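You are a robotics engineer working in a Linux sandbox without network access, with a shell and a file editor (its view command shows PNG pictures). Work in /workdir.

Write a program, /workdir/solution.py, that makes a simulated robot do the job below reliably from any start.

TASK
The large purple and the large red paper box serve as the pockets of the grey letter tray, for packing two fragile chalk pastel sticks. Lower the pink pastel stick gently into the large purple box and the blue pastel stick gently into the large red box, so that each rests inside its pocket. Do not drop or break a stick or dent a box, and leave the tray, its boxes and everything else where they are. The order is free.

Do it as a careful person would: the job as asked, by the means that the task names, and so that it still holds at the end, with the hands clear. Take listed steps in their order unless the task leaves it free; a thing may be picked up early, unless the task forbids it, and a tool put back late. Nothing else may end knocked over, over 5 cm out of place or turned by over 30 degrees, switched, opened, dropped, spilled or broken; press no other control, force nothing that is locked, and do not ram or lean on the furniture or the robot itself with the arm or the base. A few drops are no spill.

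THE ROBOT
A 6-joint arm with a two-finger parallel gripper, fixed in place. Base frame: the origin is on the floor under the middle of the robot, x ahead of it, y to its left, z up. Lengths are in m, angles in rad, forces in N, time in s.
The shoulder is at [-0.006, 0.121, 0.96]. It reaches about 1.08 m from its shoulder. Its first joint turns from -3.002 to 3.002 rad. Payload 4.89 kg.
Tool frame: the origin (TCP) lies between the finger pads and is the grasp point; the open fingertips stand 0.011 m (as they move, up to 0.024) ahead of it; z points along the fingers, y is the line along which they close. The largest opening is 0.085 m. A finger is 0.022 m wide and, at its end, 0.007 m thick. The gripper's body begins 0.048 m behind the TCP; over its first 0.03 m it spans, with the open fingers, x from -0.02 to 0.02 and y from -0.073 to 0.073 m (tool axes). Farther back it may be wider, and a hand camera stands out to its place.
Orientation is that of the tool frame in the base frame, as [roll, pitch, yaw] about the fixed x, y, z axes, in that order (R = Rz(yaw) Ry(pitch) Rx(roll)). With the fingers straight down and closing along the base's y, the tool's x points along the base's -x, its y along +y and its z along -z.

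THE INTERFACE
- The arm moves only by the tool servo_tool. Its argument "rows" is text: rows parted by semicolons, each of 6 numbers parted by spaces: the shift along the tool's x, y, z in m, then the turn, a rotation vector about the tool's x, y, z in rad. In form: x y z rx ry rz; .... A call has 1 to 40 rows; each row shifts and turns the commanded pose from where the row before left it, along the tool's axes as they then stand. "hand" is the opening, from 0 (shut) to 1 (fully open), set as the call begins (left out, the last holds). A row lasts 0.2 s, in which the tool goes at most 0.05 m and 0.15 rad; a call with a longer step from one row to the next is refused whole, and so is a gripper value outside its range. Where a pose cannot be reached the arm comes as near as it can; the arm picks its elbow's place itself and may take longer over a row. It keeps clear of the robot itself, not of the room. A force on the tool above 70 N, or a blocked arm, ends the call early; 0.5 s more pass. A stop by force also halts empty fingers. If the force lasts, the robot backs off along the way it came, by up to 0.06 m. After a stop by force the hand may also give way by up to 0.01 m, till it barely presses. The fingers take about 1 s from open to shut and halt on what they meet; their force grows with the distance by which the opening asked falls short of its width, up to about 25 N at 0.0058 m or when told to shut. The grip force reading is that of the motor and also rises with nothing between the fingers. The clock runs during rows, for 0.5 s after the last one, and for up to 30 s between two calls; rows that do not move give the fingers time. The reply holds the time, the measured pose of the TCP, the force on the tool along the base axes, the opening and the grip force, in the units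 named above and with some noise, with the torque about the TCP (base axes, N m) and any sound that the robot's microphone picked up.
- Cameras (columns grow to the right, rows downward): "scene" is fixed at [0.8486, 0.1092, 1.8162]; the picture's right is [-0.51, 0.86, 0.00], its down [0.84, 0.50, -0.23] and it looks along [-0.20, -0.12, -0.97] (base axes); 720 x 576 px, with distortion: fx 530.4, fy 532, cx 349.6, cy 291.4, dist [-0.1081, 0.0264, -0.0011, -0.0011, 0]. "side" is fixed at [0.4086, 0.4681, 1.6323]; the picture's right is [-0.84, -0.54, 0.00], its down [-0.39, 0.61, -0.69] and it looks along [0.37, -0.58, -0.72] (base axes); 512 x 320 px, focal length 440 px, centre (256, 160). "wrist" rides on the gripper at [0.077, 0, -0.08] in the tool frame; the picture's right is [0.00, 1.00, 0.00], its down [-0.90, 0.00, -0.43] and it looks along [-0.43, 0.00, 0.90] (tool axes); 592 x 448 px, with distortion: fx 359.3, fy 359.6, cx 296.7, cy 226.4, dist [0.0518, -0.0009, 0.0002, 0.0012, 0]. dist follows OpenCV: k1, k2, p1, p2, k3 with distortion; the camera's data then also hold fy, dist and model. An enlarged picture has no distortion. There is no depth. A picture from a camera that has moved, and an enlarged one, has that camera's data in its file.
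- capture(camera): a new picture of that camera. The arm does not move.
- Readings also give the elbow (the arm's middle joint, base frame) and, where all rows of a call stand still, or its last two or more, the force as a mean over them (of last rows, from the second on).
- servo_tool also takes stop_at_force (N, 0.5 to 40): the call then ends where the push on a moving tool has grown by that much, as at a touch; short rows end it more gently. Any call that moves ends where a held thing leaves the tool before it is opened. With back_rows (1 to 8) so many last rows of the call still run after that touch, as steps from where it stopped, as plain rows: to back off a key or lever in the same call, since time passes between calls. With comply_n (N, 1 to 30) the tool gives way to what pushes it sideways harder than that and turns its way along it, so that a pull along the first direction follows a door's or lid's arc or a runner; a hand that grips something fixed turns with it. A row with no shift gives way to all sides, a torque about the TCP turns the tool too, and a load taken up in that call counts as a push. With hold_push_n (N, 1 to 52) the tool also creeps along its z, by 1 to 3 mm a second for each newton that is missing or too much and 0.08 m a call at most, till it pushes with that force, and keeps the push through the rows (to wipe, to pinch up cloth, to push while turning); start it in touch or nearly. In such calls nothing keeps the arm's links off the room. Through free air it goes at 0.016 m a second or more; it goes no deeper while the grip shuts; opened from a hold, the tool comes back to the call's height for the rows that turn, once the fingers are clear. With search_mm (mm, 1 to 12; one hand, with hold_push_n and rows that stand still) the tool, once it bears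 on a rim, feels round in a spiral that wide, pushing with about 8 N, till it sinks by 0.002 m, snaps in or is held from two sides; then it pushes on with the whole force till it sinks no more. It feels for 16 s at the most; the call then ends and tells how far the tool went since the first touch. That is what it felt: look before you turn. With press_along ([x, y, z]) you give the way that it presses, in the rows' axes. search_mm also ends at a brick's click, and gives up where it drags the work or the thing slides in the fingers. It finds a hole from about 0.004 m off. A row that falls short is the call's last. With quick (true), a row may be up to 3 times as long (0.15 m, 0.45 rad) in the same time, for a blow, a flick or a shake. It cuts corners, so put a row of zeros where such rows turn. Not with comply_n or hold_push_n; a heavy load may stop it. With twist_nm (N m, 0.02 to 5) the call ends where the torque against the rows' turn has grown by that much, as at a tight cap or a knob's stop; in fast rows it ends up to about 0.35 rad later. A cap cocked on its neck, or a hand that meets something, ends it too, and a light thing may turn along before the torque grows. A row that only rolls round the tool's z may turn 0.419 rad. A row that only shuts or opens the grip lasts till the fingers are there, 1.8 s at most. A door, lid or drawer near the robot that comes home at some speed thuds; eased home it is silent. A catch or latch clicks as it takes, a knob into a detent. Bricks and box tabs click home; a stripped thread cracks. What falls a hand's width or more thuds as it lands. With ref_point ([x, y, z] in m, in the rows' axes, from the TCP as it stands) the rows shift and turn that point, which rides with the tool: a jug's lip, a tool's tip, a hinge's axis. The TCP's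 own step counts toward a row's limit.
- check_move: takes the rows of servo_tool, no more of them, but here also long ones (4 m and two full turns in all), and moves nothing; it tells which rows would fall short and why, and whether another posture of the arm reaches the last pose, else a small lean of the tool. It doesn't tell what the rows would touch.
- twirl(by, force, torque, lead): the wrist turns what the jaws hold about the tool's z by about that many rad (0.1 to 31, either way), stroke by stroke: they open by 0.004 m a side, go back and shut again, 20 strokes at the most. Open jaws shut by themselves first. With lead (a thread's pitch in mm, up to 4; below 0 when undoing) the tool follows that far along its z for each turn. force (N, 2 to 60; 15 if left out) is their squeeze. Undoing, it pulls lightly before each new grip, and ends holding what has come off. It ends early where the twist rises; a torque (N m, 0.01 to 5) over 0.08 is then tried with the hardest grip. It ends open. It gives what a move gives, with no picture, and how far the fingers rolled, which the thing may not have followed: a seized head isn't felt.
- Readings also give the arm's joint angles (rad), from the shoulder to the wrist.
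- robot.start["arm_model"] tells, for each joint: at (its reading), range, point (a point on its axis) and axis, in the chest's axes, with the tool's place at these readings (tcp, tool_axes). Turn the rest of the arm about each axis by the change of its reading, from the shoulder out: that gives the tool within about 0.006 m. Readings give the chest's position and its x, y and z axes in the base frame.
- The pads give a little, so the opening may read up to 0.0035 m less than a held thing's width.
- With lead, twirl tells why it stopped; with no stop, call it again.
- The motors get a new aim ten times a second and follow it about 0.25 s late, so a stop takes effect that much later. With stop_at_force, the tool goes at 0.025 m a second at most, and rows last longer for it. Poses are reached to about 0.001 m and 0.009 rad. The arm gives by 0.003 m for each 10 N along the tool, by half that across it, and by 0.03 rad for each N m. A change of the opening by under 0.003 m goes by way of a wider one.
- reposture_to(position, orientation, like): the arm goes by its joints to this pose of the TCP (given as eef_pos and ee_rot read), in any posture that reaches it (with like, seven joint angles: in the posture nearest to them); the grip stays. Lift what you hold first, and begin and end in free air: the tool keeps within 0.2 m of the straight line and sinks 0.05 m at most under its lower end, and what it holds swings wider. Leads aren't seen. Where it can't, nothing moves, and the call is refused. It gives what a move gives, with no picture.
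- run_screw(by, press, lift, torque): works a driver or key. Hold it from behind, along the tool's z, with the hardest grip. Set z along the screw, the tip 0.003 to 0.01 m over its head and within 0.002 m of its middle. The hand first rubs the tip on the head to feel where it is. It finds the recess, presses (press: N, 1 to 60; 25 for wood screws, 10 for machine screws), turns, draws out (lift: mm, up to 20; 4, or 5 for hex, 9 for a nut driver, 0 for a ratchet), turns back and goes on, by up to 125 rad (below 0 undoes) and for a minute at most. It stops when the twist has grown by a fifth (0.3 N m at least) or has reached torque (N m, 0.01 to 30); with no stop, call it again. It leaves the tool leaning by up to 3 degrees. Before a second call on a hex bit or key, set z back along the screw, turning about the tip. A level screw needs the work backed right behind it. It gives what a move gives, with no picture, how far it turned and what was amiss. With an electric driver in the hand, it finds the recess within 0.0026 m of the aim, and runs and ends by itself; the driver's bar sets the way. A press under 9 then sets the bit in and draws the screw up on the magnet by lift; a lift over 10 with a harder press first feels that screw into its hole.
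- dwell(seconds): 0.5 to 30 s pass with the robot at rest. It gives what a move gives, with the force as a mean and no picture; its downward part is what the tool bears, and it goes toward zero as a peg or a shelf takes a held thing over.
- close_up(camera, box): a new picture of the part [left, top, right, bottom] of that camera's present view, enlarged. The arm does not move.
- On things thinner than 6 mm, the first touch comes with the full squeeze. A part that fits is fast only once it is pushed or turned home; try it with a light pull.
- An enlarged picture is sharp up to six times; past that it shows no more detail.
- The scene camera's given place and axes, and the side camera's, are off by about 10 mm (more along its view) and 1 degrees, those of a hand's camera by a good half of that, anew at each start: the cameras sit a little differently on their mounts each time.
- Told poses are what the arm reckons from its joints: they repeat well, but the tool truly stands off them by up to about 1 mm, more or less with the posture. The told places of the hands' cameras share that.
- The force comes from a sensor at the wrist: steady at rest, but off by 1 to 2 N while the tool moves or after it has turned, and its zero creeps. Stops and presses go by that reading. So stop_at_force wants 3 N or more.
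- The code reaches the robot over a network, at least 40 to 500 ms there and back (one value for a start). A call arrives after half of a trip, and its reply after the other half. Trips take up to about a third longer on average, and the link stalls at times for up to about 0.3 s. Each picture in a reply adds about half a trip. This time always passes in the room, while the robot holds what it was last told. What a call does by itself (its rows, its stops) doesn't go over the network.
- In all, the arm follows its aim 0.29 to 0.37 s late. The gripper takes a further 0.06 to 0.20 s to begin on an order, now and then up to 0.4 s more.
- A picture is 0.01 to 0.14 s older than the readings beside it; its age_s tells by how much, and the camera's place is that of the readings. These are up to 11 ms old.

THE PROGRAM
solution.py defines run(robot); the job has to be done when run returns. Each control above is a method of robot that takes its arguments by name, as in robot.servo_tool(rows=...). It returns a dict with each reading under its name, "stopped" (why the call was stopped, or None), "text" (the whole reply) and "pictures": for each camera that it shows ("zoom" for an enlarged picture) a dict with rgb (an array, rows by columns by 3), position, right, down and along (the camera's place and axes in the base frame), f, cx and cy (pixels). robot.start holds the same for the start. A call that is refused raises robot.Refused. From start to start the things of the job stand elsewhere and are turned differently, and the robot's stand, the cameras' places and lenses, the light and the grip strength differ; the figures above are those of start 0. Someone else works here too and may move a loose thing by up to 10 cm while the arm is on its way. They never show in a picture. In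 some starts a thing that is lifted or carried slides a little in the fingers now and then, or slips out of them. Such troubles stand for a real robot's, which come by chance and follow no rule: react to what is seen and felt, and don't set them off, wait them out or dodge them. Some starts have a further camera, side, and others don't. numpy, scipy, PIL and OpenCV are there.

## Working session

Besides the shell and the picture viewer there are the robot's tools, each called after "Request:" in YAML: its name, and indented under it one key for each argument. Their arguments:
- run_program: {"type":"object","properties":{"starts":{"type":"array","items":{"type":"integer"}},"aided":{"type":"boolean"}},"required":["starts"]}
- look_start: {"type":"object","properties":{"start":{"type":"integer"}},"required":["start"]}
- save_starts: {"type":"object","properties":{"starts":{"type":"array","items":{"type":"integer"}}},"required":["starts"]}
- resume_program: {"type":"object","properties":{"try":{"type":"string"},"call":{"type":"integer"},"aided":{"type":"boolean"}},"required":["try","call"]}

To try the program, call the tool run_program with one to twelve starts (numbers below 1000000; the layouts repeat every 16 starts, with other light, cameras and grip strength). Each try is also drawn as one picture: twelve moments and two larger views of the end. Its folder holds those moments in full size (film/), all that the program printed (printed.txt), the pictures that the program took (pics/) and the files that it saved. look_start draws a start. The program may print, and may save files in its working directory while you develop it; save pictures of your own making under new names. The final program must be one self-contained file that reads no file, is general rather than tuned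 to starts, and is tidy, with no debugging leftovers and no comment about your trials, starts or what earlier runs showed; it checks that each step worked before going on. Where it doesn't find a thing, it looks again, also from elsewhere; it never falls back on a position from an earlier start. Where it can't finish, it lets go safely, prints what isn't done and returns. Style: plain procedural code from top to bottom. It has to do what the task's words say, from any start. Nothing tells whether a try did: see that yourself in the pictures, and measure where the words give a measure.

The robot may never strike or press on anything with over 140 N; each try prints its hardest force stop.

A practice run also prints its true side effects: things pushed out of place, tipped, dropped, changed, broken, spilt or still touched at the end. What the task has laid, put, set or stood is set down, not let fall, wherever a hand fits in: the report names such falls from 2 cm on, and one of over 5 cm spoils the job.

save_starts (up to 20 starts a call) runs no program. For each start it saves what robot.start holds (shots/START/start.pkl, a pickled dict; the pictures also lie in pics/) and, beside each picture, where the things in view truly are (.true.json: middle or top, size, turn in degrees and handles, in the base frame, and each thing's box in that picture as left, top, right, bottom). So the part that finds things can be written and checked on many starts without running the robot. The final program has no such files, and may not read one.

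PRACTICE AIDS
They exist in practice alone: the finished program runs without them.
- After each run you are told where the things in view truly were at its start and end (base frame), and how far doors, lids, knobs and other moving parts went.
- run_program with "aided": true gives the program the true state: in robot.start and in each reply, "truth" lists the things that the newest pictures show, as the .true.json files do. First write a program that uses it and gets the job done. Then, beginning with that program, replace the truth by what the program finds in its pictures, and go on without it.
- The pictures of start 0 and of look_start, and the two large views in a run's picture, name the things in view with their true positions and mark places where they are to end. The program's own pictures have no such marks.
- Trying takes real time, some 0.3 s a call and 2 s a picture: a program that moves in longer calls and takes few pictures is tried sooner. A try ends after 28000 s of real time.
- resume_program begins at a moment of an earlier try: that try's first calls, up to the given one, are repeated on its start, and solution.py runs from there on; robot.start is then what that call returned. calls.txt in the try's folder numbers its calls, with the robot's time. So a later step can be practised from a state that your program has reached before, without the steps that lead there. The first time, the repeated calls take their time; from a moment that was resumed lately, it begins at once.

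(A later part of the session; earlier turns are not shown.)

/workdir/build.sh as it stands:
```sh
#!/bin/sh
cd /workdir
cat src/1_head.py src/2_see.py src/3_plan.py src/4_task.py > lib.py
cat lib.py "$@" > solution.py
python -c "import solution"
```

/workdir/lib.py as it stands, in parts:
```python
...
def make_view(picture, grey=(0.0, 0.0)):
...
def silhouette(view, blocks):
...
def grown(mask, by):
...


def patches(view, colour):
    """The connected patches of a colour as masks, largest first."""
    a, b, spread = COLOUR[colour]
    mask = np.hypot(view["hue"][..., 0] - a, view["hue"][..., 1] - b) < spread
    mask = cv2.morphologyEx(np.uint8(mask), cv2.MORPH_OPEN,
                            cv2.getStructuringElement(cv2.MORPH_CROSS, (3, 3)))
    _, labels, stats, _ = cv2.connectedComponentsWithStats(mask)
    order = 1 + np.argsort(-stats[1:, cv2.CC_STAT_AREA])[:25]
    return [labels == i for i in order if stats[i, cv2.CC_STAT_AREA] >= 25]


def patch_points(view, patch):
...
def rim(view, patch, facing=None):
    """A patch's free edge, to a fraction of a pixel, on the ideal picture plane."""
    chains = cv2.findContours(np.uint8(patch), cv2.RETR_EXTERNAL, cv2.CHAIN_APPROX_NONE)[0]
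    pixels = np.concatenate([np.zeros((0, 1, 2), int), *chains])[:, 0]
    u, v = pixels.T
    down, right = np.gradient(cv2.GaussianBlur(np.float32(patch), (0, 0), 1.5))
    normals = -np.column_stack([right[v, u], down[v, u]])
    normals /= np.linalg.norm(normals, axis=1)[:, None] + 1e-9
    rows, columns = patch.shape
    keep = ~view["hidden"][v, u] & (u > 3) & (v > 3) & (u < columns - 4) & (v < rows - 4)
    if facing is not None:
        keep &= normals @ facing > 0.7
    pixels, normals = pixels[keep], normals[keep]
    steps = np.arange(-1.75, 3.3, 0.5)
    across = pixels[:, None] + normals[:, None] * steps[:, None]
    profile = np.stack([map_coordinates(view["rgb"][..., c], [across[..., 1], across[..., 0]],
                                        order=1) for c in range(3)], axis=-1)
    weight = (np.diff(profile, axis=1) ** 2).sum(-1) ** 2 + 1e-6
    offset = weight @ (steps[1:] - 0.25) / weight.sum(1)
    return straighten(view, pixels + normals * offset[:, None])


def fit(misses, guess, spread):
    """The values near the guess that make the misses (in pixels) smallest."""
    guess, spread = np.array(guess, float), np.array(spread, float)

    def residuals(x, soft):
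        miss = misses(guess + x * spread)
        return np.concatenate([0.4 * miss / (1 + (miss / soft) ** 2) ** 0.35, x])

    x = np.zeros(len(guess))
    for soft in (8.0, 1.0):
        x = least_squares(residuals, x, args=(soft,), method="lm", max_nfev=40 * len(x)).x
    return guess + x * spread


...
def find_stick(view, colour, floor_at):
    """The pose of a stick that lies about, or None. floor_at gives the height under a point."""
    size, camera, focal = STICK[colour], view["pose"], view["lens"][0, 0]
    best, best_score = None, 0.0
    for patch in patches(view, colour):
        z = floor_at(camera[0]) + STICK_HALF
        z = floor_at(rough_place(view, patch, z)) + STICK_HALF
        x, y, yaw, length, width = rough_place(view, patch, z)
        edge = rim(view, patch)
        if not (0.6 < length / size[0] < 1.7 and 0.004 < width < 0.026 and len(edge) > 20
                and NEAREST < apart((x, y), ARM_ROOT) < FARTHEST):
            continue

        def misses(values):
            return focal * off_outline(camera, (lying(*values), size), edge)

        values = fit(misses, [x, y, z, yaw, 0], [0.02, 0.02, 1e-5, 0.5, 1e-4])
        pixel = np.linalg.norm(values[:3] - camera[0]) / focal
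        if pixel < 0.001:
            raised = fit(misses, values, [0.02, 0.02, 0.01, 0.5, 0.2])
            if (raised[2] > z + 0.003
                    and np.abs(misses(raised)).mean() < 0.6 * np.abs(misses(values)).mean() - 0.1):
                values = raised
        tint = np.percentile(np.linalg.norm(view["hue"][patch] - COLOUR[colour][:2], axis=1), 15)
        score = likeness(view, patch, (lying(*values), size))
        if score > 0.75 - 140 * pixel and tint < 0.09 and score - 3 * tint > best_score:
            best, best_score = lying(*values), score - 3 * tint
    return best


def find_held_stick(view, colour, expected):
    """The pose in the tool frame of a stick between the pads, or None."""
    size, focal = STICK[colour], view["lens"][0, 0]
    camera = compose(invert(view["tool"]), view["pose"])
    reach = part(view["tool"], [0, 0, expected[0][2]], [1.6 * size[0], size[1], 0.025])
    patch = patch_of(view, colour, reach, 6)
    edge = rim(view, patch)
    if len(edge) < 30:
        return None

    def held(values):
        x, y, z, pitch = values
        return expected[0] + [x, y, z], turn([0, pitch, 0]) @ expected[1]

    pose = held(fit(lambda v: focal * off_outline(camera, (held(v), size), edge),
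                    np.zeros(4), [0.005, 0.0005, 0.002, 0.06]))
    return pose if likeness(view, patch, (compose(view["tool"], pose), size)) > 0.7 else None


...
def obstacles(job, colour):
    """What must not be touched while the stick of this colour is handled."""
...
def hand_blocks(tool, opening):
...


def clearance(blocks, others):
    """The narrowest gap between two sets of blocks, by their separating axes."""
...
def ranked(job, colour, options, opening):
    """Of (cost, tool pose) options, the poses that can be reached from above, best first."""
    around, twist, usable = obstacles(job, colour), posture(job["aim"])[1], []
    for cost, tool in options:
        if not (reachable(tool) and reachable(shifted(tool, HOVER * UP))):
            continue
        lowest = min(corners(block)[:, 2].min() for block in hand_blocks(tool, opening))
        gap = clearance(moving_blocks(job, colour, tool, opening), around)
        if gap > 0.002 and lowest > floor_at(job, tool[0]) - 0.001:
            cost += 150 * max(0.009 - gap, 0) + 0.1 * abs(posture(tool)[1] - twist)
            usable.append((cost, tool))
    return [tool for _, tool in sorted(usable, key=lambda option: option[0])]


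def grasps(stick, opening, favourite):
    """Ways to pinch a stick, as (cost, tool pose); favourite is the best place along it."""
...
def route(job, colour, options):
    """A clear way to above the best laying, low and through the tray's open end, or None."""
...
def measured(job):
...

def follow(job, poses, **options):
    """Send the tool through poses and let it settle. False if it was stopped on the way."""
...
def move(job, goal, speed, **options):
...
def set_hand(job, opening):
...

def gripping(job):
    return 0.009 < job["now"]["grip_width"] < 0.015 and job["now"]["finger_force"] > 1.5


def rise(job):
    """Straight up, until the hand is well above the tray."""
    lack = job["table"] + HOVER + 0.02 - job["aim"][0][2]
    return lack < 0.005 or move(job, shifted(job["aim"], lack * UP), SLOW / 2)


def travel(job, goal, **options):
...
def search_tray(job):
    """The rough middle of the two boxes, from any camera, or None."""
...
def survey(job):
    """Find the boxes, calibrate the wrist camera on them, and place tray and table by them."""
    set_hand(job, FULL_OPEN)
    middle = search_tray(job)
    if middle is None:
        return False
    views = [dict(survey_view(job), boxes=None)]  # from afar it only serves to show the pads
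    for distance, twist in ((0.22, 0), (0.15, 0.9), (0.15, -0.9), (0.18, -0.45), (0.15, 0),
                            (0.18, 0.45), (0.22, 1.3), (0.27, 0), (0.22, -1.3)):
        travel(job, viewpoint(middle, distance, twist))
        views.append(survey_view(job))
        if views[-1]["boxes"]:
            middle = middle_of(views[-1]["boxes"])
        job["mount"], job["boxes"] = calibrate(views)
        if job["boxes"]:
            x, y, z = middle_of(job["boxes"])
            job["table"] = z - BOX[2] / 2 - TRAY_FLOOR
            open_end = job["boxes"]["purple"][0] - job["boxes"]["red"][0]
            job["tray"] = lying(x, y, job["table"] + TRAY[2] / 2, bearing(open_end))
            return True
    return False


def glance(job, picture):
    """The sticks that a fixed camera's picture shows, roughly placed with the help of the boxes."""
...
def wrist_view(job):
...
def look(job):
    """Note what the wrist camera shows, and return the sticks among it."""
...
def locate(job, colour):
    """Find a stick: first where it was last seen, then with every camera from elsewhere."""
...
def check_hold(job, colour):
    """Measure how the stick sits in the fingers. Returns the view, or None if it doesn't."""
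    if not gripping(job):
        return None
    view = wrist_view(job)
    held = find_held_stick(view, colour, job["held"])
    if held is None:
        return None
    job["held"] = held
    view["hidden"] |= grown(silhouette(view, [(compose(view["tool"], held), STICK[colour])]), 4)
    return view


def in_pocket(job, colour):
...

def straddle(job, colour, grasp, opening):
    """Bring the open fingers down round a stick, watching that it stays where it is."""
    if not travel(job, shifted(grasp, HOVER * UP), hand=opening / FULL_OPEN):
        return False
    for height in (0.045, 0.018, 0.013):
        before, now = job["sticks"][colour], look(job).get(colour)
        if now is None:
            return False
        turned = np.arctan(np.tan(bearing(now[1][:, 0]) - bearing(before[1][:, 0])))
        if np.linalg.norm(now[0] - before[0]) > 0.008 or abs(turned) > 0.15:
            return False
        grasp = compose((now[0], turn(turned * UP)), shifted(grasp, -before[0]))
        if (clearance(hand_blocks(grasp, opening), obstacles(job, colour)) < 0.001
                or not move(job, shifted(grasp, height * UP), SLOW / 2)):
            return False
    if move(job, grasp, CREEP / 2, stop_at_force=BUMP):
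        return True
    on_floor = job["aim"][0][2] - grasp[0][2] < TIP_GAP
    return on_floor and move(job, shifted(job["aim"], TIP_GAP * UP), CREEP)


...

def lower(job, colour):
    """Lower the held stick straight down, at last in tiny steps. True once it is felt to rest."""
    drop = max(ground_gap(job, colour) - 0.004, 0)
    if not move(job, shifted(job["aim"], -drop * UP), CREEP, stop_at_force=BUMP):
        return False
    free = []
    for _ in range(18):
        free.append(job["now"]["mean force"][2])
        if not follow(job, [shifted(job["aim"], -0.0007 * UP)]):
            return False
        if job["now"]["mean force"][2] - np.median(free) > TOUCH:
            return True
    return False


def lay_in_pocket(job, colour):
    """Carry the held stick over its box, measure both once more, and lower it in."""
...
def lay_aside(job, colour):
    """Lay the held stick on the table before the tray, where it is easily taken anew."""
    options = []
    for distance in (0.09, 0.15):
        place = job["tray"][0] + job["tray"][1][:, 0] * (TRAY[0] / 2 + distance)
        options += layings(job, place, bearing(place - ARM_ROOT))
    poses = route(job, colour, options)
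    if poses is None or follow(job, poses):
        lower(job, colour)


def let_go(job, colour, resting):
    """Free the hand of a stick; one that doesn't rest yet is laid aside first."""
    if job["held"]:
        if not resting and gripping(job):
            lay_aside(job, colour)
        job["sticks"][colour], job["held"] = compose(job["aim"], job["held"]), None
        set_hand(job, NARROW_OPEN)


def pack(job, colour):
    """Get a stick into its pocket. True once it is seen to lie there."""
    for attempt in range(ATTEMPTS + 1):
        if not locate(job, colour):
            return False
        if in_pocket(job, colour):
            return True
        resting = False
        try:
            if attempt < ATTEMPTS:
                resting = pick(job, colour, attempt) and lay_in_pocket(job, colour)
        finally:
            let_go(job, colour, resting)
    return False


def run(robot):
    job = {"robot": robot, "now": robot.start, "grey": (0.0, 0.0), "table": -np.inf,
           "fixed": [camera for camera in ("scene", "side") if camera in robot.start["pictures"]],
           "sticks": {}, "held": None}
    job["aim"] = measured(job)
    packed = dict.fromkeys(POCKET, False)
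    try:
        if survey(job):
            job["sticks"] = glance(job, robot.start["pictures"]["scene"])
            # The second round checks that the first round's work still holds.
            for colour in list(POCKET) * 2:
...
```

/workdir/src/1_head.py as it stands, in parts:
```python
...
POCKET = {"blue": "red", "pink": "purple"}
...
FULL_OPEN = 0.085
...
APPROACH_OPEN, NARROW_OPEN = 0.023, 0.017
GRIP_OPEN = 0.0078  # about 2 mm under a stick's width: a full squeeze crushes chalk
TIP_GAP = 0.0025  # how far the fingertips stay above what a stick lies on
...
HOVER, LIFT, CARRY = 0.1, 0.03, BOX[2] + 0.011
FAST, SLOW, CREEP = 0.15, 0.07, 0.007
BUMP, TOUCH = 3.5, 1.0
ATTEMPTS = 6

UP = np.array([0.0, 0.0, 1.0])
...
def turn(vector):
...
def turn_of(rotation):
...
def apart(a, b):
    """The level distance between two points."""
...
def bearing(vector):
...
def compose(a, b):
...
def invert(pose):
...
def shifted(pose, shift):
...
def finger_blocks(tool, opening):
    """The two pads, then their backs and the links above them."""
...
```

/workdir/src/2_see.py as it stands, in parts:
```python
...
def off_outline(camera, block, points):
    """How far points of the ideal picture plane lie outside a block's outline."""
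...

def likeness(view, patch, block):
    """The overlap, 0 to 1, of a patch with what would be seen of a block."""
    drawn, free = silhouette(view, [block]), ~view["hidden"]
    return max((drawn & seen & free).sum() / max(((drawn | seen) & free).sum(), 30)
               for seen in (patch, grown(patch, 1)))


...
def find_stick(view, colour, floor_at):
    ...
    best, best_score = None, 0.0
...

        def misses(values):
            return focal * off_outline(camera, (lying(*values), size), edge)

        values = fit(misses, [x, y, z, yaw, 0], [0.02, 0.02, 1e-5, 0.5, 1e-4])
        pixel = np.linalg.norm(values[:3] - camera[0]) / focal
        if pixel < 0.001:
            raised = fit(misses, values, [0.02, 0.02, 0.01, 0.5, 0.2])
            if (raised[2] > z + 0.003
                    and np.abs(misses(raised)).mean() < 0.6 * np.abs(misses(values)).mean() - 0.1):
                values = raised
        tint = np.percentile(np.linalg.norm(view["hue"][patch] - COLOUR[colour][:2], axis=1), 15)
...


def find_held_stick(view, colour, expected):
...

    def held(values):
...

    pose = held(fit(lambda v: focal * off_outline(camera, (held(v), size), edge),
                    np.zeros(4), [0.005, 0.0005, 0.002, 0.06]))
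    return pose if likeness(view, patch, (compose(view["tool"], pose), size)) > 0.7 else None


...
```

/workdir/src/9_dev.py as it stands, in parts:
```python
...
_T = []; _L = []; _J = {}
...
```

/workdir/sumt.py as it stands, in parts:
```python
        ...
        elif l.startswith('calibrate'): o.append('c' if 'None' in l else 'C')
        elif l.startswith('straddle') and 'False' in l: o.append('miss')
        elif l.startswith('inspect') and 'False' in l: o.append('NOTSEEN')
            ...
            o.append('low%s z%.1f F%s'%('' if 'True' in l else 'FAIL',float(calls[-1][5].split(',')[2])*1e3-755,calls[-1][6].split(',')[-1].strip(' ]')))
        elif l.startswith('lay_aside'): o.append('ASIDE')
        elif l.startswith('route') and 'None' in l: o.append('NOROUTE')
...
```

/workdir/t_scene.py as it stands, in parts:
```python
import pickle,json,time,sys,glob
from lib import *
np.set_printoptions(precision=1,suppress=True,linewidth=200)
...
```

View /workdir/view/shw.png

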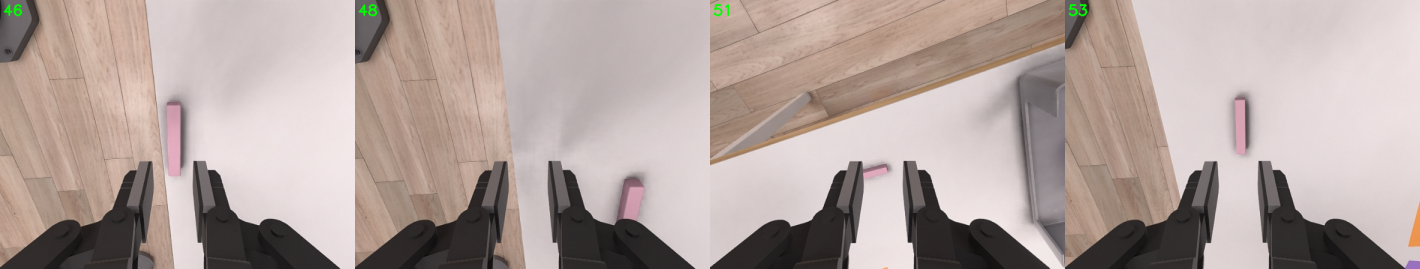

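```bash
cd /workdir && python - <<'E'
s=open('src/2_see.py').read()
s=s.replace('''def fit(misses, guess, spread):
    """The values near the guess that make the misses (in pixels) smallest."""
    guess, spread = np.array(guess, float), np.array(spread, float)
''','''def fit(misses, guess, spread, nudges=()):
    """The values near the guess that make the misses (in pixels) smallest.

    The search begins at the guess, and once more to either side of it for each nudge.
    """
    guess, spread = np.array(guess, float), np.array(spread, float)
''')
s=s.replace('''    x = np.zeros(len(guess))
    for soft in (8.0, 1.0):
        x = least_squares(residuals, x, args=(soft,), method="lm", max_nfev=40 * len(x)).x
    return guess + x * spread
''','''    results = []
    for x in [0 * guess] + [side * np.array(n) / spread for n in nudges for side in (-1, 1)]:
        for soft in (8.0, 1.0):
            result = least_squares(residuals, x, args=(soft,), method="lm", max_nfev=40 * len(x))
            x = result.x
        results.append(result)
    return guess + min(results, key=lambda result: result.cost).x * spread
''')
s=s.replace('''        values = fit(misses, [x, y, z, yaw, 0], [0.02, 0.02, 1e-5, 0.5, 1e-4])
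''','''        unseen = (size[0] - length) / 2 * np.array([np.cos(yaw), np.sin(yaw), 0, 0, 0])
        values = fit(misses, [x, y, z, yaw, 0], [0.02, 0.02, 1e-5, 0.5, 1e-4], [unseen])
''')
s=s.replace('''                    np.zeros(4), [0.005, 0.0005, 0.002, 0.06]))
''','''                    np.zeros(4), [0.005, 0.0005, 0.002, 0.06], [[0.012, 0, 0, 0], [0, 0, 0, 0.4]]))
''')
s=s.replace('''    """The connected patches of a colour as masks, largest first."""
''','''    """The connected patches of a colour as masks without holes, largest first."""
''')
s=s.replace('''    _, labels, stats, _ = cv2.connectedComponentsWithStats(mask)
    order = 1 + np.argsort(-stats[1:, cv2.CC_STAT_AREA])[:25]
    return [labels == i for i in order if stats[i, cv2.CC_STAT_AREA] >= 25]
''','''    _, labels, stats, _ = cv2.connectedComponentsWithStats(mask)
    order = 1 + np.argsort(-stats[1:, cv2.CC_STAT_AREA])[:25]
    return [cv2.fillPoly(np.zeros_like(mask), borders(labels == i), 1) > 0
            for i in order if stats[i, cv2.CC_STAT_AREA] >= 25]
''')
s=s.replace('''def patches(view, colour):''','''def borders(mask):
    return cv2.findContours(np.uint8(mask), cv2.RETR_EXTERNAL, cv2.CHAIN_APPROX_NONE)[0]


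def patches(view, colour):''')
s=s.replace('''    chains = cv2.findContours(np.uint8(patch), cv2.RETR_EXTERNAL, cv2.CHAIN_APPROX_NONE)[0]
    pixels = np.concatenate([np.zeros((0, 1, 2), int), *chains])[:, 0]
''','''    pixels = np.concatenate([np.zeros((0, 1, 2), int), *borders(patch)])[:, 0]
''')
open('src/2_see.py','w').write(s)

s=open('src/3_plan.py').read()
s=s.replace('cost += 150 * max(0.009 - gap, 0)','cost += 120 * max(0.012 - gap, 0)')
s=s.replace('''def gripping(job):
    return 0.009 < job["now"]["grip_width"] < 0.015 and job["now"]["finger_force"] > 1.5
''','''def grip_signs(job):
    """Whether the fingers stand a stick's width apart, and whether they press on something."""
    return 0.009 < job["now"]["grip_width"] < 0.015, job["now"]["finger_force"] > 1.5
''')
open('src/3_plan.py','w').write(s)

s=open('src/4_task.py').read()
s=s.replace('''    if not gripping(job):
        return None
    view = wrist_view(job)''','''    if not any(grip_signs(job)):
        return None
    view = wrist_view(job)''')
i=s.index('def straddle(');j=s.index('def lower(')
s=s[:i]+'''def approach(job, colour, grasp, opening):
    """Bring the open fingers just over a stick. Returns the refined grasp, or None if it moved."""
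    if not travel(job, shifted(grasp, HOVER * UP), hand=opening / FULL_OPEN):
        return None
    for height in (0.045, 0.018, 0.013):
        before, now = job["sticks"][colour], look(job).get(colour)
        if now is None:
            return None
        turned = np.arctan(np.tan(bearing(now[1][:, 0]) - bearing(before[1][:, 0])))
        if np.linalg.norm(now[0] - before[0]) > 0.008 or abs(turned) > 0.15:
            return None
        grasp = compose((now[0], turn(turned * UP)), shifted(grasp, -before[0]))
        if (clearance(hand_blocks(grasp, opening), obstacles(job, colour)) < 0.001
                or not move(job, shifted(grasp, height * UP), SLOW / 2)):
            return None
    return grasp


def pinch(job, grasp):
    """Creep down round the stick and close lightly. True if the fingers feel it."""
    if not move(job, grasp, CREEP / 2, stop_at_force=BUMP):
        on_floor = job["aim"][0][2] - grasp[0][2] < TIP_GAP
        move(job, shifted(job["aim"], TIP_GAP * UP), CREEP)
        if not on_floor:
            return False
    for opening in (GRIP_OPEN, GRIP_OPEN - 0.0006):
        set_hand(job, opening)
        if all(grip_signs(job)):
            return True
    set_hand(job, NARROW_OPEN)
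    return False


def pick(job, colour):
    """Take a stick and lift it a little. After a fumble the grasp is varied."""
    favourite = (0, 0, 0.012, -0.012)[job["fumbles"] % 4]
    for opening in (NARROW_OPEN,) if job["fumbles"] % 4 else (APPROACH_OPEN, NARROW_OPEN):
        choice = ranked(job, colour, grasps(job["sticks"][colour], opening, favourite), opening)
        if choice:
            break
    grasp = approach(job, colour, choice[0], opening) if choice else None
    if grasp is None:
        return False
    if not pinch(job, grasp):
        job["fumbles"] += 1
        return False
    (x, _, z), rotation = compose(invert(measured(job)), job["sticks"][colour])
    job["held"] = np.array([x, 0, z]), turn([0, np.arctan(-rotation[2, 0] / rotation[0, 0]), 0])
    job["fumbles"] = 0
    return move(job, shifted(job["aim"], LIFT * UP), SLOW / 3)


'''+s[j:]
i=s.index('    poses = route(job, colour, options)\n    if poses is None or follow')
s=s[:i]+'''    poses = route(job, colour, options)
    if poses:
        follow(job, poses)
    if any(grip_signs(job)):
        lower(job, colour)


def let_go(job, colour, resting):
    """Free the hand of a stick; one that doesn't rest yet is laid aside first."""
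    if job["held"]:
        if not resting and any(grip_signs(job)):
            lay_aside(job, colour)
        job["sticks"][colour], job["held"] = compose(job["aim"], job["held"]), None
        set_hand(job, NARROW_OPEN)


def pack(job, colour, attempts):
    """Get a stick into its pocket. True once it is seen to lie there."""
    while locate(job, colour):
        if in_pocket(job, colour) or attempts == 0:
            return in_pocket(job, colour)
        attempts, resting = attempts - 1, False
        try:
            resting = pick(job, colour) and lay_in_pocket(job, colour)
        finally:
            let_go(job, colour, resting)
    return False


def run(robot):
    job = {"robot": robot, "now": robot.start, "grey": (0.0, 0.0), "table": -np.inf,
           "fixed": [camera for camera in ("scene", "side") if camera in robot.start["pictures"]],
           "sticks": {}, "held": None, "fumbles": 0}
    home = job["aim"] = measured(job)
    packed = []
    for _ in range(ROUNDS):
        try:
            if not survey(job):
                print("The two large boxes could not be found and measured.")
                continue
            job["sticks"] = job["sticks"] or glance(job, robot.start["pictures"]["scene"])
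            packed = [colour for colour in POCKET if pack(job, colour, ATTEMPTS)]
            packed = [colour for colour in packed if pack(job, colour, 0)]  # does it still hold?
        except robot.Refused as refusal:
            print("The robot refused a call:", refusal)
            job["aim"] = measured(job)
        if len(packed) == len(POCKET):
            break
    travel(job, home)
    for colour, pocket in POCKET.items():
        if colour in packed:
            print(f"Done: the {colour} stick lies in the {pocket} box.")
        else:
            print(f"Not done: the {colour} stick was not seen to lie in the {pocket} box.")
'''
s=s.replace('''    set_hand(job, FULL_OPEN)
    middle = search_tray(job)''','''    rise(job)
    set_hand(job, FULL_OPEN)
    middle = search_tray(job)''')
open('src/4_task.py','w').write(s)
E
sed -i 's/^ATTEMPTS = 6$/ROUNDS, ATTEMPTS = 3, 4/' src/1_head.py
sed -i 's/ straddle / approach pinch /' src/9_dev.py
sed -i "s/elif l.startswith('straddle') and 'False' in l: o.append('miss')/elif l.startswith('approach') and 'None' in l: o.append('miss')\n        elif l.startswith('pinch') and 'False' in l: o.append('FUMBLE')/" sumt.py
./build.sh src/9_dev.py
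cat > t_held.py <<'E'
import pickle,glob,time
from lib import *
np.set_printoptions(precision=1,suppress=True,linewidth=200)
def vw(p,j):
    v=dict(make_view(p,j['grey']),tool=measured(j));v['pose']=compose(v['tool'],j['mount'])
    v['hidden']=grown(silhouette(v,finger_blocks(v['tool'],j['now']['grip_width'])),4);return v
if __name__=='__main__':
  R={}
  for d in sorted(glob.glob('runs/012*')):
    k=0
    for n,c,p,j in pickle.load(open(d+'/log.pkl','rb')):
        if not j.get('held'): continue
        col='blue' if k<2 else 'pink';k+=1
        v=vw(p,j);ref=find_held_stick(v,col,j['held'])
        for dx,dz,dp in ((.005,0,0),(-.005,0,0),(.012,0,0),(-.012,0,0),(0,.004,0),(0,-.004,0),(0,0,.15),(0,0,-.15),(0,0,.5),(0,0,-.5),(.008,-.003,.3)):
            e=(ref[0]+[dx,0,dz],turn([0,dp,0])@ref[1]);s=find_held_stick(v,col,e)
            R.setdefault((dx,dz,dp),[]).append([np.nan]*3 if s is None else np.r_[(s[0]-ref[0])[::2]*1e3,np.degrees(turn_of(s[1]@ref[1].T)[1])])
  for k,v in R.items(): print(k,np.isnan(v).any(1).sum(),np.nanmean(v,0),np.nanmax(np.abs(v),0))
E
time python t_held.py; sed -i 's/^from lib import \*/from lib import *\nwrap=lambda a,p:(a+p\/2)%p-p\/2/' t_scene.py; python t_scene.py scene
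```

```text
(0.005, 0, 0) 0 [-0.1  0.2 -0.2] [0.4 0.6 0.7]
(-0.005, 0, 0) 0 [-0.3  0.5 -0.4] [0.7 1.  1. ]
(0.012, 0, 0) 0 [ 0. -0.  0.] [0.2 0.4 0.4]
(-0.012, 0, 0) 0 [-0.5  0.7 -0.6] [0.9 1.3 1.2]
(0, 0.004, 0) 0 [-1.   1.6 -1.4] [1.7 2.4 2.2]
(0, -0.004, 0) 0 [ 0.6 -0.9  0.8] [0.9 1.4 1.1]
(0, 0, 0.15) 0 [ 0.3 -0.4  0.6] [0.4 0.7 1. ]
(0, 0, -0.15) 0 [-0.7  1.2 -1.3] [1.3 1.9 2.2]
(0, 0, 0.5) 0 [ 2.9  0.3 12.7] [ 5.4  4.1 21.8]
(0, 0, -0.5) 0 [  0.6  -2.  -26.2] [10.6  3.1 27.6]
(0.008, -0.003, 0.3) 0 [ 2.1 -3.3  3.3] [3.4 4.9 4.9]
scene 15.667479276657104
[[-27.7 -31.6 -27.7   0.4  -3.8   0.2  -3.8]
 [-20.9 -23.  -13.4   2.   -2.    1.5  -1.3]
 [  0.1  -1.9  10.5   5.1  -0.2   5.3  -0.2]
 [ 21.3  16.3  26.6   9.1   1.6   9.6   0.9]
 [ 27.9  26.6  43.9  13.3   2.5  14.3   1.4]]
real	0m29.541s
user	0m29.070s
sys	0m0.680s
```

```bash
cd /workdir && python - <<'E'
s=open('src/2_see.py').read()
s=s.replace('''    pose = held(fit(lambda v: focal * off_outline(camera, (held(v), size), edge),
                    np.zeros(4), [0.005, 0.0005, 0.002, 0.06], [[0.012, 0, 0, 0], [0, 0, 0, 0.4]]))
''','''    def misses(values):
        return focal * off_outline(camera, (held(values), size), edge)

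    kept = fit(misses, np.zeros(4), [0.005, 0.0005, 0.0015, 0.05])
    slid = fit(misses, np.zeros(4), [0.02, 0.0005, 0.003, 0.4], [[0.012, 0, 0, 0], [0, 0, 0, 0.4]])
    pose = held(slid if much_better(misses(slid), misses(kept)) else kept)
''')
s=s.replace('''            if (raised[2] > z + 0.003
                    and np.abs(misses(raised)).mean() < 0.6 * np.abs(misses(values)).mean() - 0.1):
''','''            if raised[2] > z + 0.003 and much_better(misses(raised), misses(values)):
''')
s=s.replace('''def likeness(''','''def much_better(misses, other_misses):
    return np.abs(misses).mean() < 0.6 * np.abs(other_misses).mean() - 0.1


def likeness(''')
open('src/2_see.py','w').write(s)
E
./build.sh src/9_dev.py; time python t_held.py
```

```text
(0.005, 0, 0) 0 [-0.2  0.2 -0.2] [0.4 0.6 0.6]
(-0.005, 0, 0) 0 [-0.3  0.5 -0.4] [0.6 0.9 0.9]
(0.012, 0, 0) 0 [-0.   0.1 -0.1] [0.2 0.4 0.4]
(-0.012, 0, 0) 0 [-0.4  0.6 -0.6] [0.8 1.1 1.1]
(0, 0.004, 0) 0 [-1.3  2.1 -1.9] [2.  2.8 2.5]
(0, -0.004, 0) 0 [ 0.9 -1.5  1.3] [1.4 2.1 1.7]
(0, 0, 0.15) 0 [ 0.3 -0.5  0.8] [0.5 0.7 1.1]
(0, 0, -0.15) 0 [-0.8  1.3 -1.5] [1.2 1.8 2.3]
(0, 0, 0.5) 0 [-0.4  0.6 -0.5] [0.9 1.3 1.3]
(0, 0, -0.5) 0 [-0.5  0.7 -0.7] [1.1 1.6 1.6]
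(0.008, -0.003, 0.3) 0 [-0.  0. -0.] [0.4 0.6 0.7]
real	0m33.349s
user	0m33.246s
sys	0m0.530s
```

Request:
run_program:
  starts: [114,115,1207,2211,3302,4411,5516,6625,7730,8840,9949,10058]

```text
start 114: the program ran to its end; ended at 173 s after 74 calls; force stops 0; side effects: none; picture: runs/013_start114/film.png
truly, at the start (base frame, m): pink pastel stick middle [0.835, -0.38, 0.755], turned -63.0 degrees; purple large paper box middle [0.84, -0.02, 0.772], turned -90.0 degrees; blue pastel stick middle [0.852, -0.449, 0.755], turned 166.0 degrees; red large paper box middle [0.84, 0.12, 0.772], turned -90.0 degrees
truly, at the end (base frame, m): pink pastel stick middle [0.84, -0.02, 0.76], turned -45.0 degrees; purple large paper box middle [0.84, -0.02, 0.772], turned -90.0 degrees; blue pastel stick middle [0.839, 0.12, 0.76], turned -135.0 degrees; red large paper box middle [0.84, 0.12, 0.772], turned -90.0 degrees
Done: the blue stick lies in the red box.
Done: the pink stick lies in the purple box.

start 115: the program ran to its end; ended at 170 s after 83 calls; force stops 0; side effects: none; picture: runs/013_start115/film.png
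truly, at the start (base frame, m): pink pastel stick middle [0.885, -0.227, 0.755], turned 45.0 degrees; purple large paper box middle [0.64, -0.02, 0.772], turned -90.0 degrees; blue pastel stick middle [0.778, -0.187, 0.755], turned -172.0 degrees; red large paper box middle [0.64, 0.12, 0.772], turned -90.0 degrees; letter tray middle [0.64, 0.05, 0.782], turned 0.0 degrees
truly, at the end (base frame, m): pink pastel stick middle [0.639, -0.02, 0.76], turned 45.0 degrees; purple large paper box middle [0.64, -0.02, 0.772], turned -90.0 degrees; blue pastel stick middle [0.64, 0.121, 0.76], turned -135.0 degrees; red large paper box middle [0.64, 0.12, 0.772], turned -90.0 degrees; letter tray middle [0.64, 0.05, 0.782], turned 0.0 degrees
truly, parts that move: ink pad lid turns from 0 (shut) to 180 (open) degrees: 180 at the start, 180 to 180 on the way, 180 at the end
Done: the blue stick lies in the red box.
Done: the pink stick lies in the purple box.

start 1207: the program ran to its end; ended at 159 s after 76 calls; force stops 0; side effects: none; picture: runs/013_start1207/film.png
truly, at the start (base frame, m): pink pastel stick middle [0.86, -0.244, 0.755], turned -58.0 degrees; purple large paper box middle [0.94, -0.02, 0.772], turned -90.0 degrees; blue pastel stick middle [0.851, -0.313, 0.755], turned 88.0 degrees; red large paper box middle [0.94, 0.12, 0.772], turned -90.0 degrees
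truly, at the end (base frame, m): pink pastel stick middle [0.94, -0.02, 0.76], turned -45.0 degrees; purple large paper box middle [0.94, -0.02, 0.772], turned -90.0 degrees; blue pastel stick middle [0.939, 0.12, 0.76], turned 135.0 degrees; red large paper box middle [0.94, 0.12, 0.772], turned -90.0 degrees
Done: the blue stick lies in the red box.
Done: the pink stick lies in the purple box.

start 2211: the program ran to its end; ended at 158 s after 73 calls; force stops 0; side effects: none; picture: runs/013_start2211/film.png
truly, at the start (base frame, m): pink pastel stick middle [0.885, -0.227, 0.755], turned 45.0 degrees; purple large paper box middle [0.64, -0.02, 0.772], turned -90.0 degrees; blue pastel stick middle [0.778, -0.187, 0.755], turned -172.0 degrees; red large paper box middle [0.64, 0.12, 0.772], turned -90.0 degrees; letter tray middle [0.64, 0.05, 0.782], turned 0.0 degrees; pale green paper sheet middle [0.87, 0.0, 0.751], its own corners [[0.798, 0.078, 0.752], [0.792, -0.072, 0.754], [0.941, -0.078, 0.75], [0.948, 0.071, 0.75]], 100% lying open
truly, at the end (base frame, m): pink pastel stick middle [0.64, -0.02, 0.76], turned 45.0 degrees; purple large paper box middle [0.64, -0.02, 0.772], turned -90.0 degrees; blue pastel stick middle [0.641, 0.121, 0.76], turned -135.0 degrees; red large paper box middle [0.64, 0.12, 0.772], turned -90.0 degrees; letter tray middle [0.64, 0.05, 0.782], turned 0.0 degrees; pale green paper sheet middle [0.87, 0.0, 0.751], its own corners [[0.798, 0.078, 0.752], [0.792, -0.072, 0.754], [0.941, -0.078, 0.75], [0.948, 0.071, 0.75]], 100% lying open
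truly, parts that move: ink pad lid turns from 0 (shut) to 180 (open) degrees: 180 at the start, 180 to 180 on the way, 180 at the end
Done: the blue stick lies in the red box.
Done: the pink stick lies in the purple box.

start 3302: the program ran to its end; ended at 181 s after 87 calls; force stops 0; side effects: none; picture: runs/013_start3302/film.png
truly, at the start (base frame, m): pink pastel stick middle [0.706, 0.576, 0.755], turned -124.0 degrees; purple large paper box middle [0.396, 0.58, 0.772], turned -45.0 degrees; blue pastel stick middle [0.618, 0.472, 0.755], turned 130.0 degrees; red large paper box middle [0.297, 0.679, 0.772], turned -45.0 degrees; letter tray middle [0.346, 0.629, 0.782], turned 45.0 degrees; pale green paper sheet middle [0.544, 0.756, 0.751], its own corners [[0.438, 0.761, 0.752], [0.54, 0.651, 0.754], [0.65, 0.752, 0.75], [0.549, 0.862, 0.75]], 100% lying open
truly, at the end (base frame, m): pink pastel stick middle [0.395, 0.579, 0.76], turned -90.0 degrees; purple large paper box middle [0.396, 0.58, 0.772], turned -45.0 degrees; blue pastel stick middle [0.297, 0.678, 0.76], turned 135.0 degrees; red large paper box middle [0.297, 0.679, 0.772], turned -45.0 degrees; letter tray middle [0.346, 0.629, 0.782], turned 45.0 degrees; pale green paper sheet middle [0.544, 0.756, 0.751], its own corners [[0.438, 0.761, 0.752], [0.54, 0.651, 0.754], [0.65, 0.752, 0.75], [0.549, 0.862, 0.75]], 100% lying open
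truly, parts that move: ink pad lid turns from 0 (shut) to 180 (open) degrees: 180 at the start, 180 to 180 on the way, 180 at the end
Done: the blue stick lies in the red box.
Done: the pink stick lies in the purple box.

start 4411: the program ran to its end; ended at 168 s after 78 calls; force stops 0; side effects: none; picture: runs/013_start4411/film.png
truly, at the start (base frame, m): pink pastel stick middle [1.014, -0.066, 0.755], turned -151.0 degrees; purple large paper box middle [0.84, 0.08, 0.772], turned -90.0 degrees; blue pastel stick middle [0.831, -0.152, 0.755], turned -127.0 degrees; red large paper box middle [0.84, 0.22, 0.772], turned -90.0 degrees
truly, at the end (base frame, m): pink pastel stick middle [0.839, 0.079, 0.76], turned -135.0 degrees; purple large paper box middle [0.84, 0.08, 0.772], turned -90.0 degrees; blue pastel stick middle [0.84, 0.22, 0.76], turned -89.0 degrees; red large paper box middle [0.84, 0.22, 0.772], turned -90.0 degrees
Done: the blue stick lies in the red box.
Done: the pink stick lies in the purple box.

start 5516: the program ran to its end; ended at 166 s after 77 calls; force stops 0; side effects: none; picture: runs/013_start5516/film.png
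truly, at the start (base frame, m): pink pastel stick middle [0.92, -0.297, 0.755], turned 10.0 degrees; purple large paper box middle [0.89, 0.03, 0.772], turned -90.0 degrees; blue pastel stick middle [0.798, -0.339, 0.755], turned -30.0 degrees; red large paper box middle [0.89, 0.17, 0.772], turned -90.0 degrees
truly, at the end (base frame, m): pink pastel stick middle [0.889, 0.029, 0.76], turned 45.0 degrees; purple large paper box middle [0.89, 0.03, 0.772], turned -90.0 degrees; blue pastel stick middle [0.888, 0.171, 0.76], turned 0.0 degrees; red large paper box middle [0.89, 0.17, 0.772], turned -90.0 degrees
Done: the blue stick lies in the red box.
Done: the pink stick lies in the purple box.

start 6625: the program ran to its end; ended at 176 s after 75 calls; force stops 0; side effects: none; picture: runs/013_start6625/film.png
truly, at the start (base frame, m): pink pastel stick middle [0.889, -0.241, 0.755], turned -121.0 degrees; purple large paper box middle [0.94, 0.03, 0.772], turned -90.0 degrees; blue pastel stick middle [0.959, -0.154, 0.755], turned 37.0 degrees; red large paper box middle [0.94, 0.17, 0.772], turned -90.0 degrees
truly, at the end (base frame, m): pink pastel stick middle [0.939, 0.029, 0.76], turned -135.0 degrees; purple large paper box middle [0.94, 0.03, 0.772], turned -90.0 degrees; blue pastel stick middle [0.939, 0.169, 0.76], turned 45.0 degrees; red large paper box middle [0.94, 0.17, 0.772], turned -90.0 degrees
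Done: the blue stick lies in the red box.
Done: the pink stick lies in the purple box.

start 7730: the program ran to its end; ended at 178 s after 76 calls; force stops 0; side effects: none; picture: runs/013_start7730/film.png
truly, at the start (base frame, m): pink pastel stick middle [0.835, -0.38, 0.755], turned -63.0 degrees; purple large paper box middle [0.84, -0.02, 0.772], turned -90.0 degrees; blue pastel stick middle [0.852, -0.449, 0.755], turned 166.0 degrees; red large paper box middle [0.84, 0.12, 0.772], turned -90.0 degrees
truly, at the end (base frame, m): pink pastel stick middle [0.839, -0.019, 0.76], turned -45.0 degrees; purple large paper box middle [0.84, -0.02, 0.772], turned -90.0 degrees; blue pastel stick middle [0.839, 0.119, 0.76], turned -135.0 degrees; red large paper box middle [0.84, 0.12, 0.772], turned -90.0 degrees
Done: the blue stick lies in the red box.
Done: the pink stick lies in the purple box.

start 8840: the program ran to its end; ended at 177 s after 75 calls; force stops 0; side effects: none; picture: runs/013_start8840/film.png
truly, at the start (base frame, m): pink pastel stick middle [0.754, 0.509, 0.755], turned 168.0 degrees; purple large paper box middle [0.466, 0.509, 0.772], turned -45.0 degrees; blue pastel stick middle [0.736, 0.439, 0.755], turned 0.0 degrees; red large paper box middle [0.367, 0.608, 0.772], turned -45.0 degrees
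truly, at the end (base frame, m): pink pastel stick middle [0.465, 0.509, 0.76], turned -180.0 degrees; purple large paper box middle [0.466, 0.509, 0.772], turned -45.0 degrees; blue pastel stick middle [0.367, 0.608, 0.76], turned 45.0 degrees; red large paper box middle [0.367, 0.608, 0.772], turned -45.0 degrees
truly, parts that move: ink pad lid turns from 0 (shut) to 180 (open) degrees: 180 at the start, 180 to 180 on the way, 180 at the end
Done: the blue stick lies in the red box.
Done: the pink stick lies in the purple box.

start 9949: the program ran to its end; ended at 163 s after 76 calls; force stops 0; side effects: none; picture: runs/013_start9949/film.png
truly, at the start (base frame, m): pink pastel stick middle [0.711, -0.225, 0.755], turned 87.0 degrees; purple large paper box middle [0.84, 0.03, 0.772], turned -90.0 degrees; blue pastel stick middle [0.851, -0.212, 0.755], turned -174.0 degrees; red large paper box middle [0.84, 0.17, 0.772], turned -90.0 degrees
truly, at the end (base frame, m): pink pastel stick middle [0.839, 0.03, 0.76], turned 135.0 degrees; purple large paper box middle [0.84, 0.03, 0.772], turned -90.0 degrees; blue pastel stick middle [0.839, 0.17, 0.76], turned -135.0 degrees; red large paper box middle [0.84, 0.17, 0.772], turned -90.0 degrees
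Done: the blue stick lies in the red box.
Done: the pink stick lies in the purple box.

start 10058: the program ran to its end; ended at 160 s after 74 calls; force stops 0; side effects: none; picture: runs/013_start10058/film.png
truly, at the start (base frame, m): pink pastel stick middle [0.98, -0.218, 0.755], turned 40.0 degrees; purple large paper box middle [0.89, 0.03, 0.772], turned -90.0 degrees; blue pastel stick middle [0.817, -0.186, 0.755], turned -94.0 degrees; red large paper box middle [0.89, 0.17, 0.772], turned -90.0 degrees; letter tray middle [0.89, 0.1, 0.782], turned 0.0 degrees
truly, at the end (base frame, m): pink pastel stick middle [0.89, 0.03, 0.76], turned 45.0 degrees; purple large paper box middle [0.89, 0.03, 0.772], turned -90.0 degrees; blue pastel stick middle [0.891, 0.17, 0.76], turned -45.0 degrees; red large paper box middle [0.89, 0.17, 0.772], turned -90.0 degrees; letter tray middle [0.89, 0.1, 0.782], turned 0.0 degrees
truly, parts that move: ink pad lid turns from 0 (shut) to 180 (open) degrees: 180 at the start, 180 to 180 on the way, 180 at the end
Done: the blue stick lies in the red box.
Done: the pink stick lies in the purple box.
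```

```bash
cd /workdir && python sumt.py 'runs/013*'
```

```text
013_start10058 c c C | blue f10.3 h(0.1,23.1,-1.9) h(-0.4,24.0,-1.1) low z28.8 F1.19 | pink f9.9 h(0.8,26.0,-18.1) h(0.3,26.9,-17.6) low z30.6 F2.35
013_start114 c c C | blue f18.5 h(0.2,23.8,-8.0) h(-0.3,24.5,-7.6) low z29.3 F1.87 | pink f19.0 h(-0.5,22.9,-1.5) h(-1.0,23.7,-0.8) low z28.0 F1.72
013_start115 c c C miss | blue f7.0 h(-0.2,23.3,-1.4) h(-0.9,24.3,-1.1) low z28.2 F2.76 | pink f7.2 h(-0.6,22.7,-1.0) h(-0.9,23.3,-0.5) low z26.8 F2.83
013_start1207 c c C | blue f8.7 h(-1.2,23.3,-1.1) h(-1.6,23.9,-0.4) low z26.7 F2.15 | pink f9.2 h(-0.4,22.4,-1.1) h(-0.9,23.2,-0.3) low z26.0 F2.33
013_start2211 c c C | blue f8.4 h(-0.1,22.7,-1.6) h(-0.3,23.0,-1.4) low z27.6 F2.48 | pink f7.8 h(0.1,22.2,-1.2) h(-0.3,22.8,-0.7) low z27.1 F2.93
013_start3302 c c C miss | blue f24.4 h(-0.9,23.1,-1.5) h(-1.5,23.7,-0.7) low z27.6 F1.43 | pink f24.3 h(-0.5,23.7,-1.1) h(-1.0,24.5,-0.3) low z27.8 F2.8
013_start4411 c c C | blue f8.2 h(-0.3,22.8,-1.1) h(-0.9,23.3,-0.8) low z27.7 F1.01 | pink f8.2 h(0.3,25.9,-18.0) h(-0.1,26.6,-17.6) low z29.9 F1.83
013_start5516 c c C | blue f22.1 h(-0.9,23.4,-1.0) h(-1.7,24.5,-0.2) low z27.9 F3.26 | pink f21.5 h(-0.0,24.3,-6.5) h(-0.4,24.8,-5.9) low z28.6 F1.2
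013_start6625 c c C | blue f9.0 h(-0.5,24.2,-6.6) h(-1.2,25.1,-6.0) low z30.7 F2.09 | pink f9.1 h(-0.6,22.1,-0.5) h(-1.0,22.8,-0.0) low z28.5 F2.9
013_start7730 c c C | blue f7.4 h(-0.5,24.0,-7.0) h(-1.2,24.9,-6.3) low z28.4 F1.25 | pink f6.6 h(0.0,23.4,-1.0) h(-0.5,24.3,-0.0) low z27.7 F1.62
013_start8840 c c C | blue f11.6 h(-0.7,22.7,-1.6) h(-1.3,23.5,-0.9) low z27.4 F1.3 | pink f5.9 h(-1.5,23.8,-0.2) h(-1.9,24.4,0.4) low z27.5 F1.55
013_start9949 c c C | blue f6.3 h(0.3,23.4,-1.2) h(-0.5,24.3,-0.8) low z27.7 F2.34 | pink f6.7 h(-0.6,22.7,-0.9) h(-1.2,23.6,-0.2) low z26.9 F2.25
```

```bash
cd /workdir && cat > src/9_drop.py <<'E'

import os as _os
_rng = np.random.default_rng(int.from_bytes(_os.urandom(4), 'little'))
_left = {'blue': 1, 'pink': 1}; _cur = {}
_follow = follow; _route = route
def route(job, colour, options):
    r = _route(job, colour, options); _cur['poses'] = r; _cur['c'] = colour; return r
def follow(job, poses, **o):
    if poses is _cur.get('poses') and len(poses) > 8 and _left[_cur['c']] > 0:
        _left[_cur['c']] -= 1
        d = np.array([apart(p[0], poses[-1][0]) for p in poses])
        want = _rng.uniform(0.015, 0.29 if _cur['c'] == 'blue' else 0.15)
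        k = int(np.argmax(d < want)); k = max(k, 1)
        f = np.clip((d[k - 1] - want) / (d[k - 1] - d[k] + 1e-9), 0, 1)
        _follow(job, poses[:k] + [shifted(poses[k - 1], f * (poses[k][0] - poses[k - 1][0]))])
        _follow(job, [job['aim']], hand=0.2); _follow(job, [job['aim']], hand=GRIP_OPEN / FULL_OPEN)
        _T.append('INJECT %s %.3f' % (_cur['c'], want))
        return False
    return _follow(job, poses, **o)
E
sed -i "s/        elif l.startswith('lay_aside')/        elif l.startswith('INJECT'): o.append(l)\n        elif l.startswith('lay_aside')/" sumt.py
./build.sh src/9_dev.py src/9_drop.py
```

```text
(no output)
```

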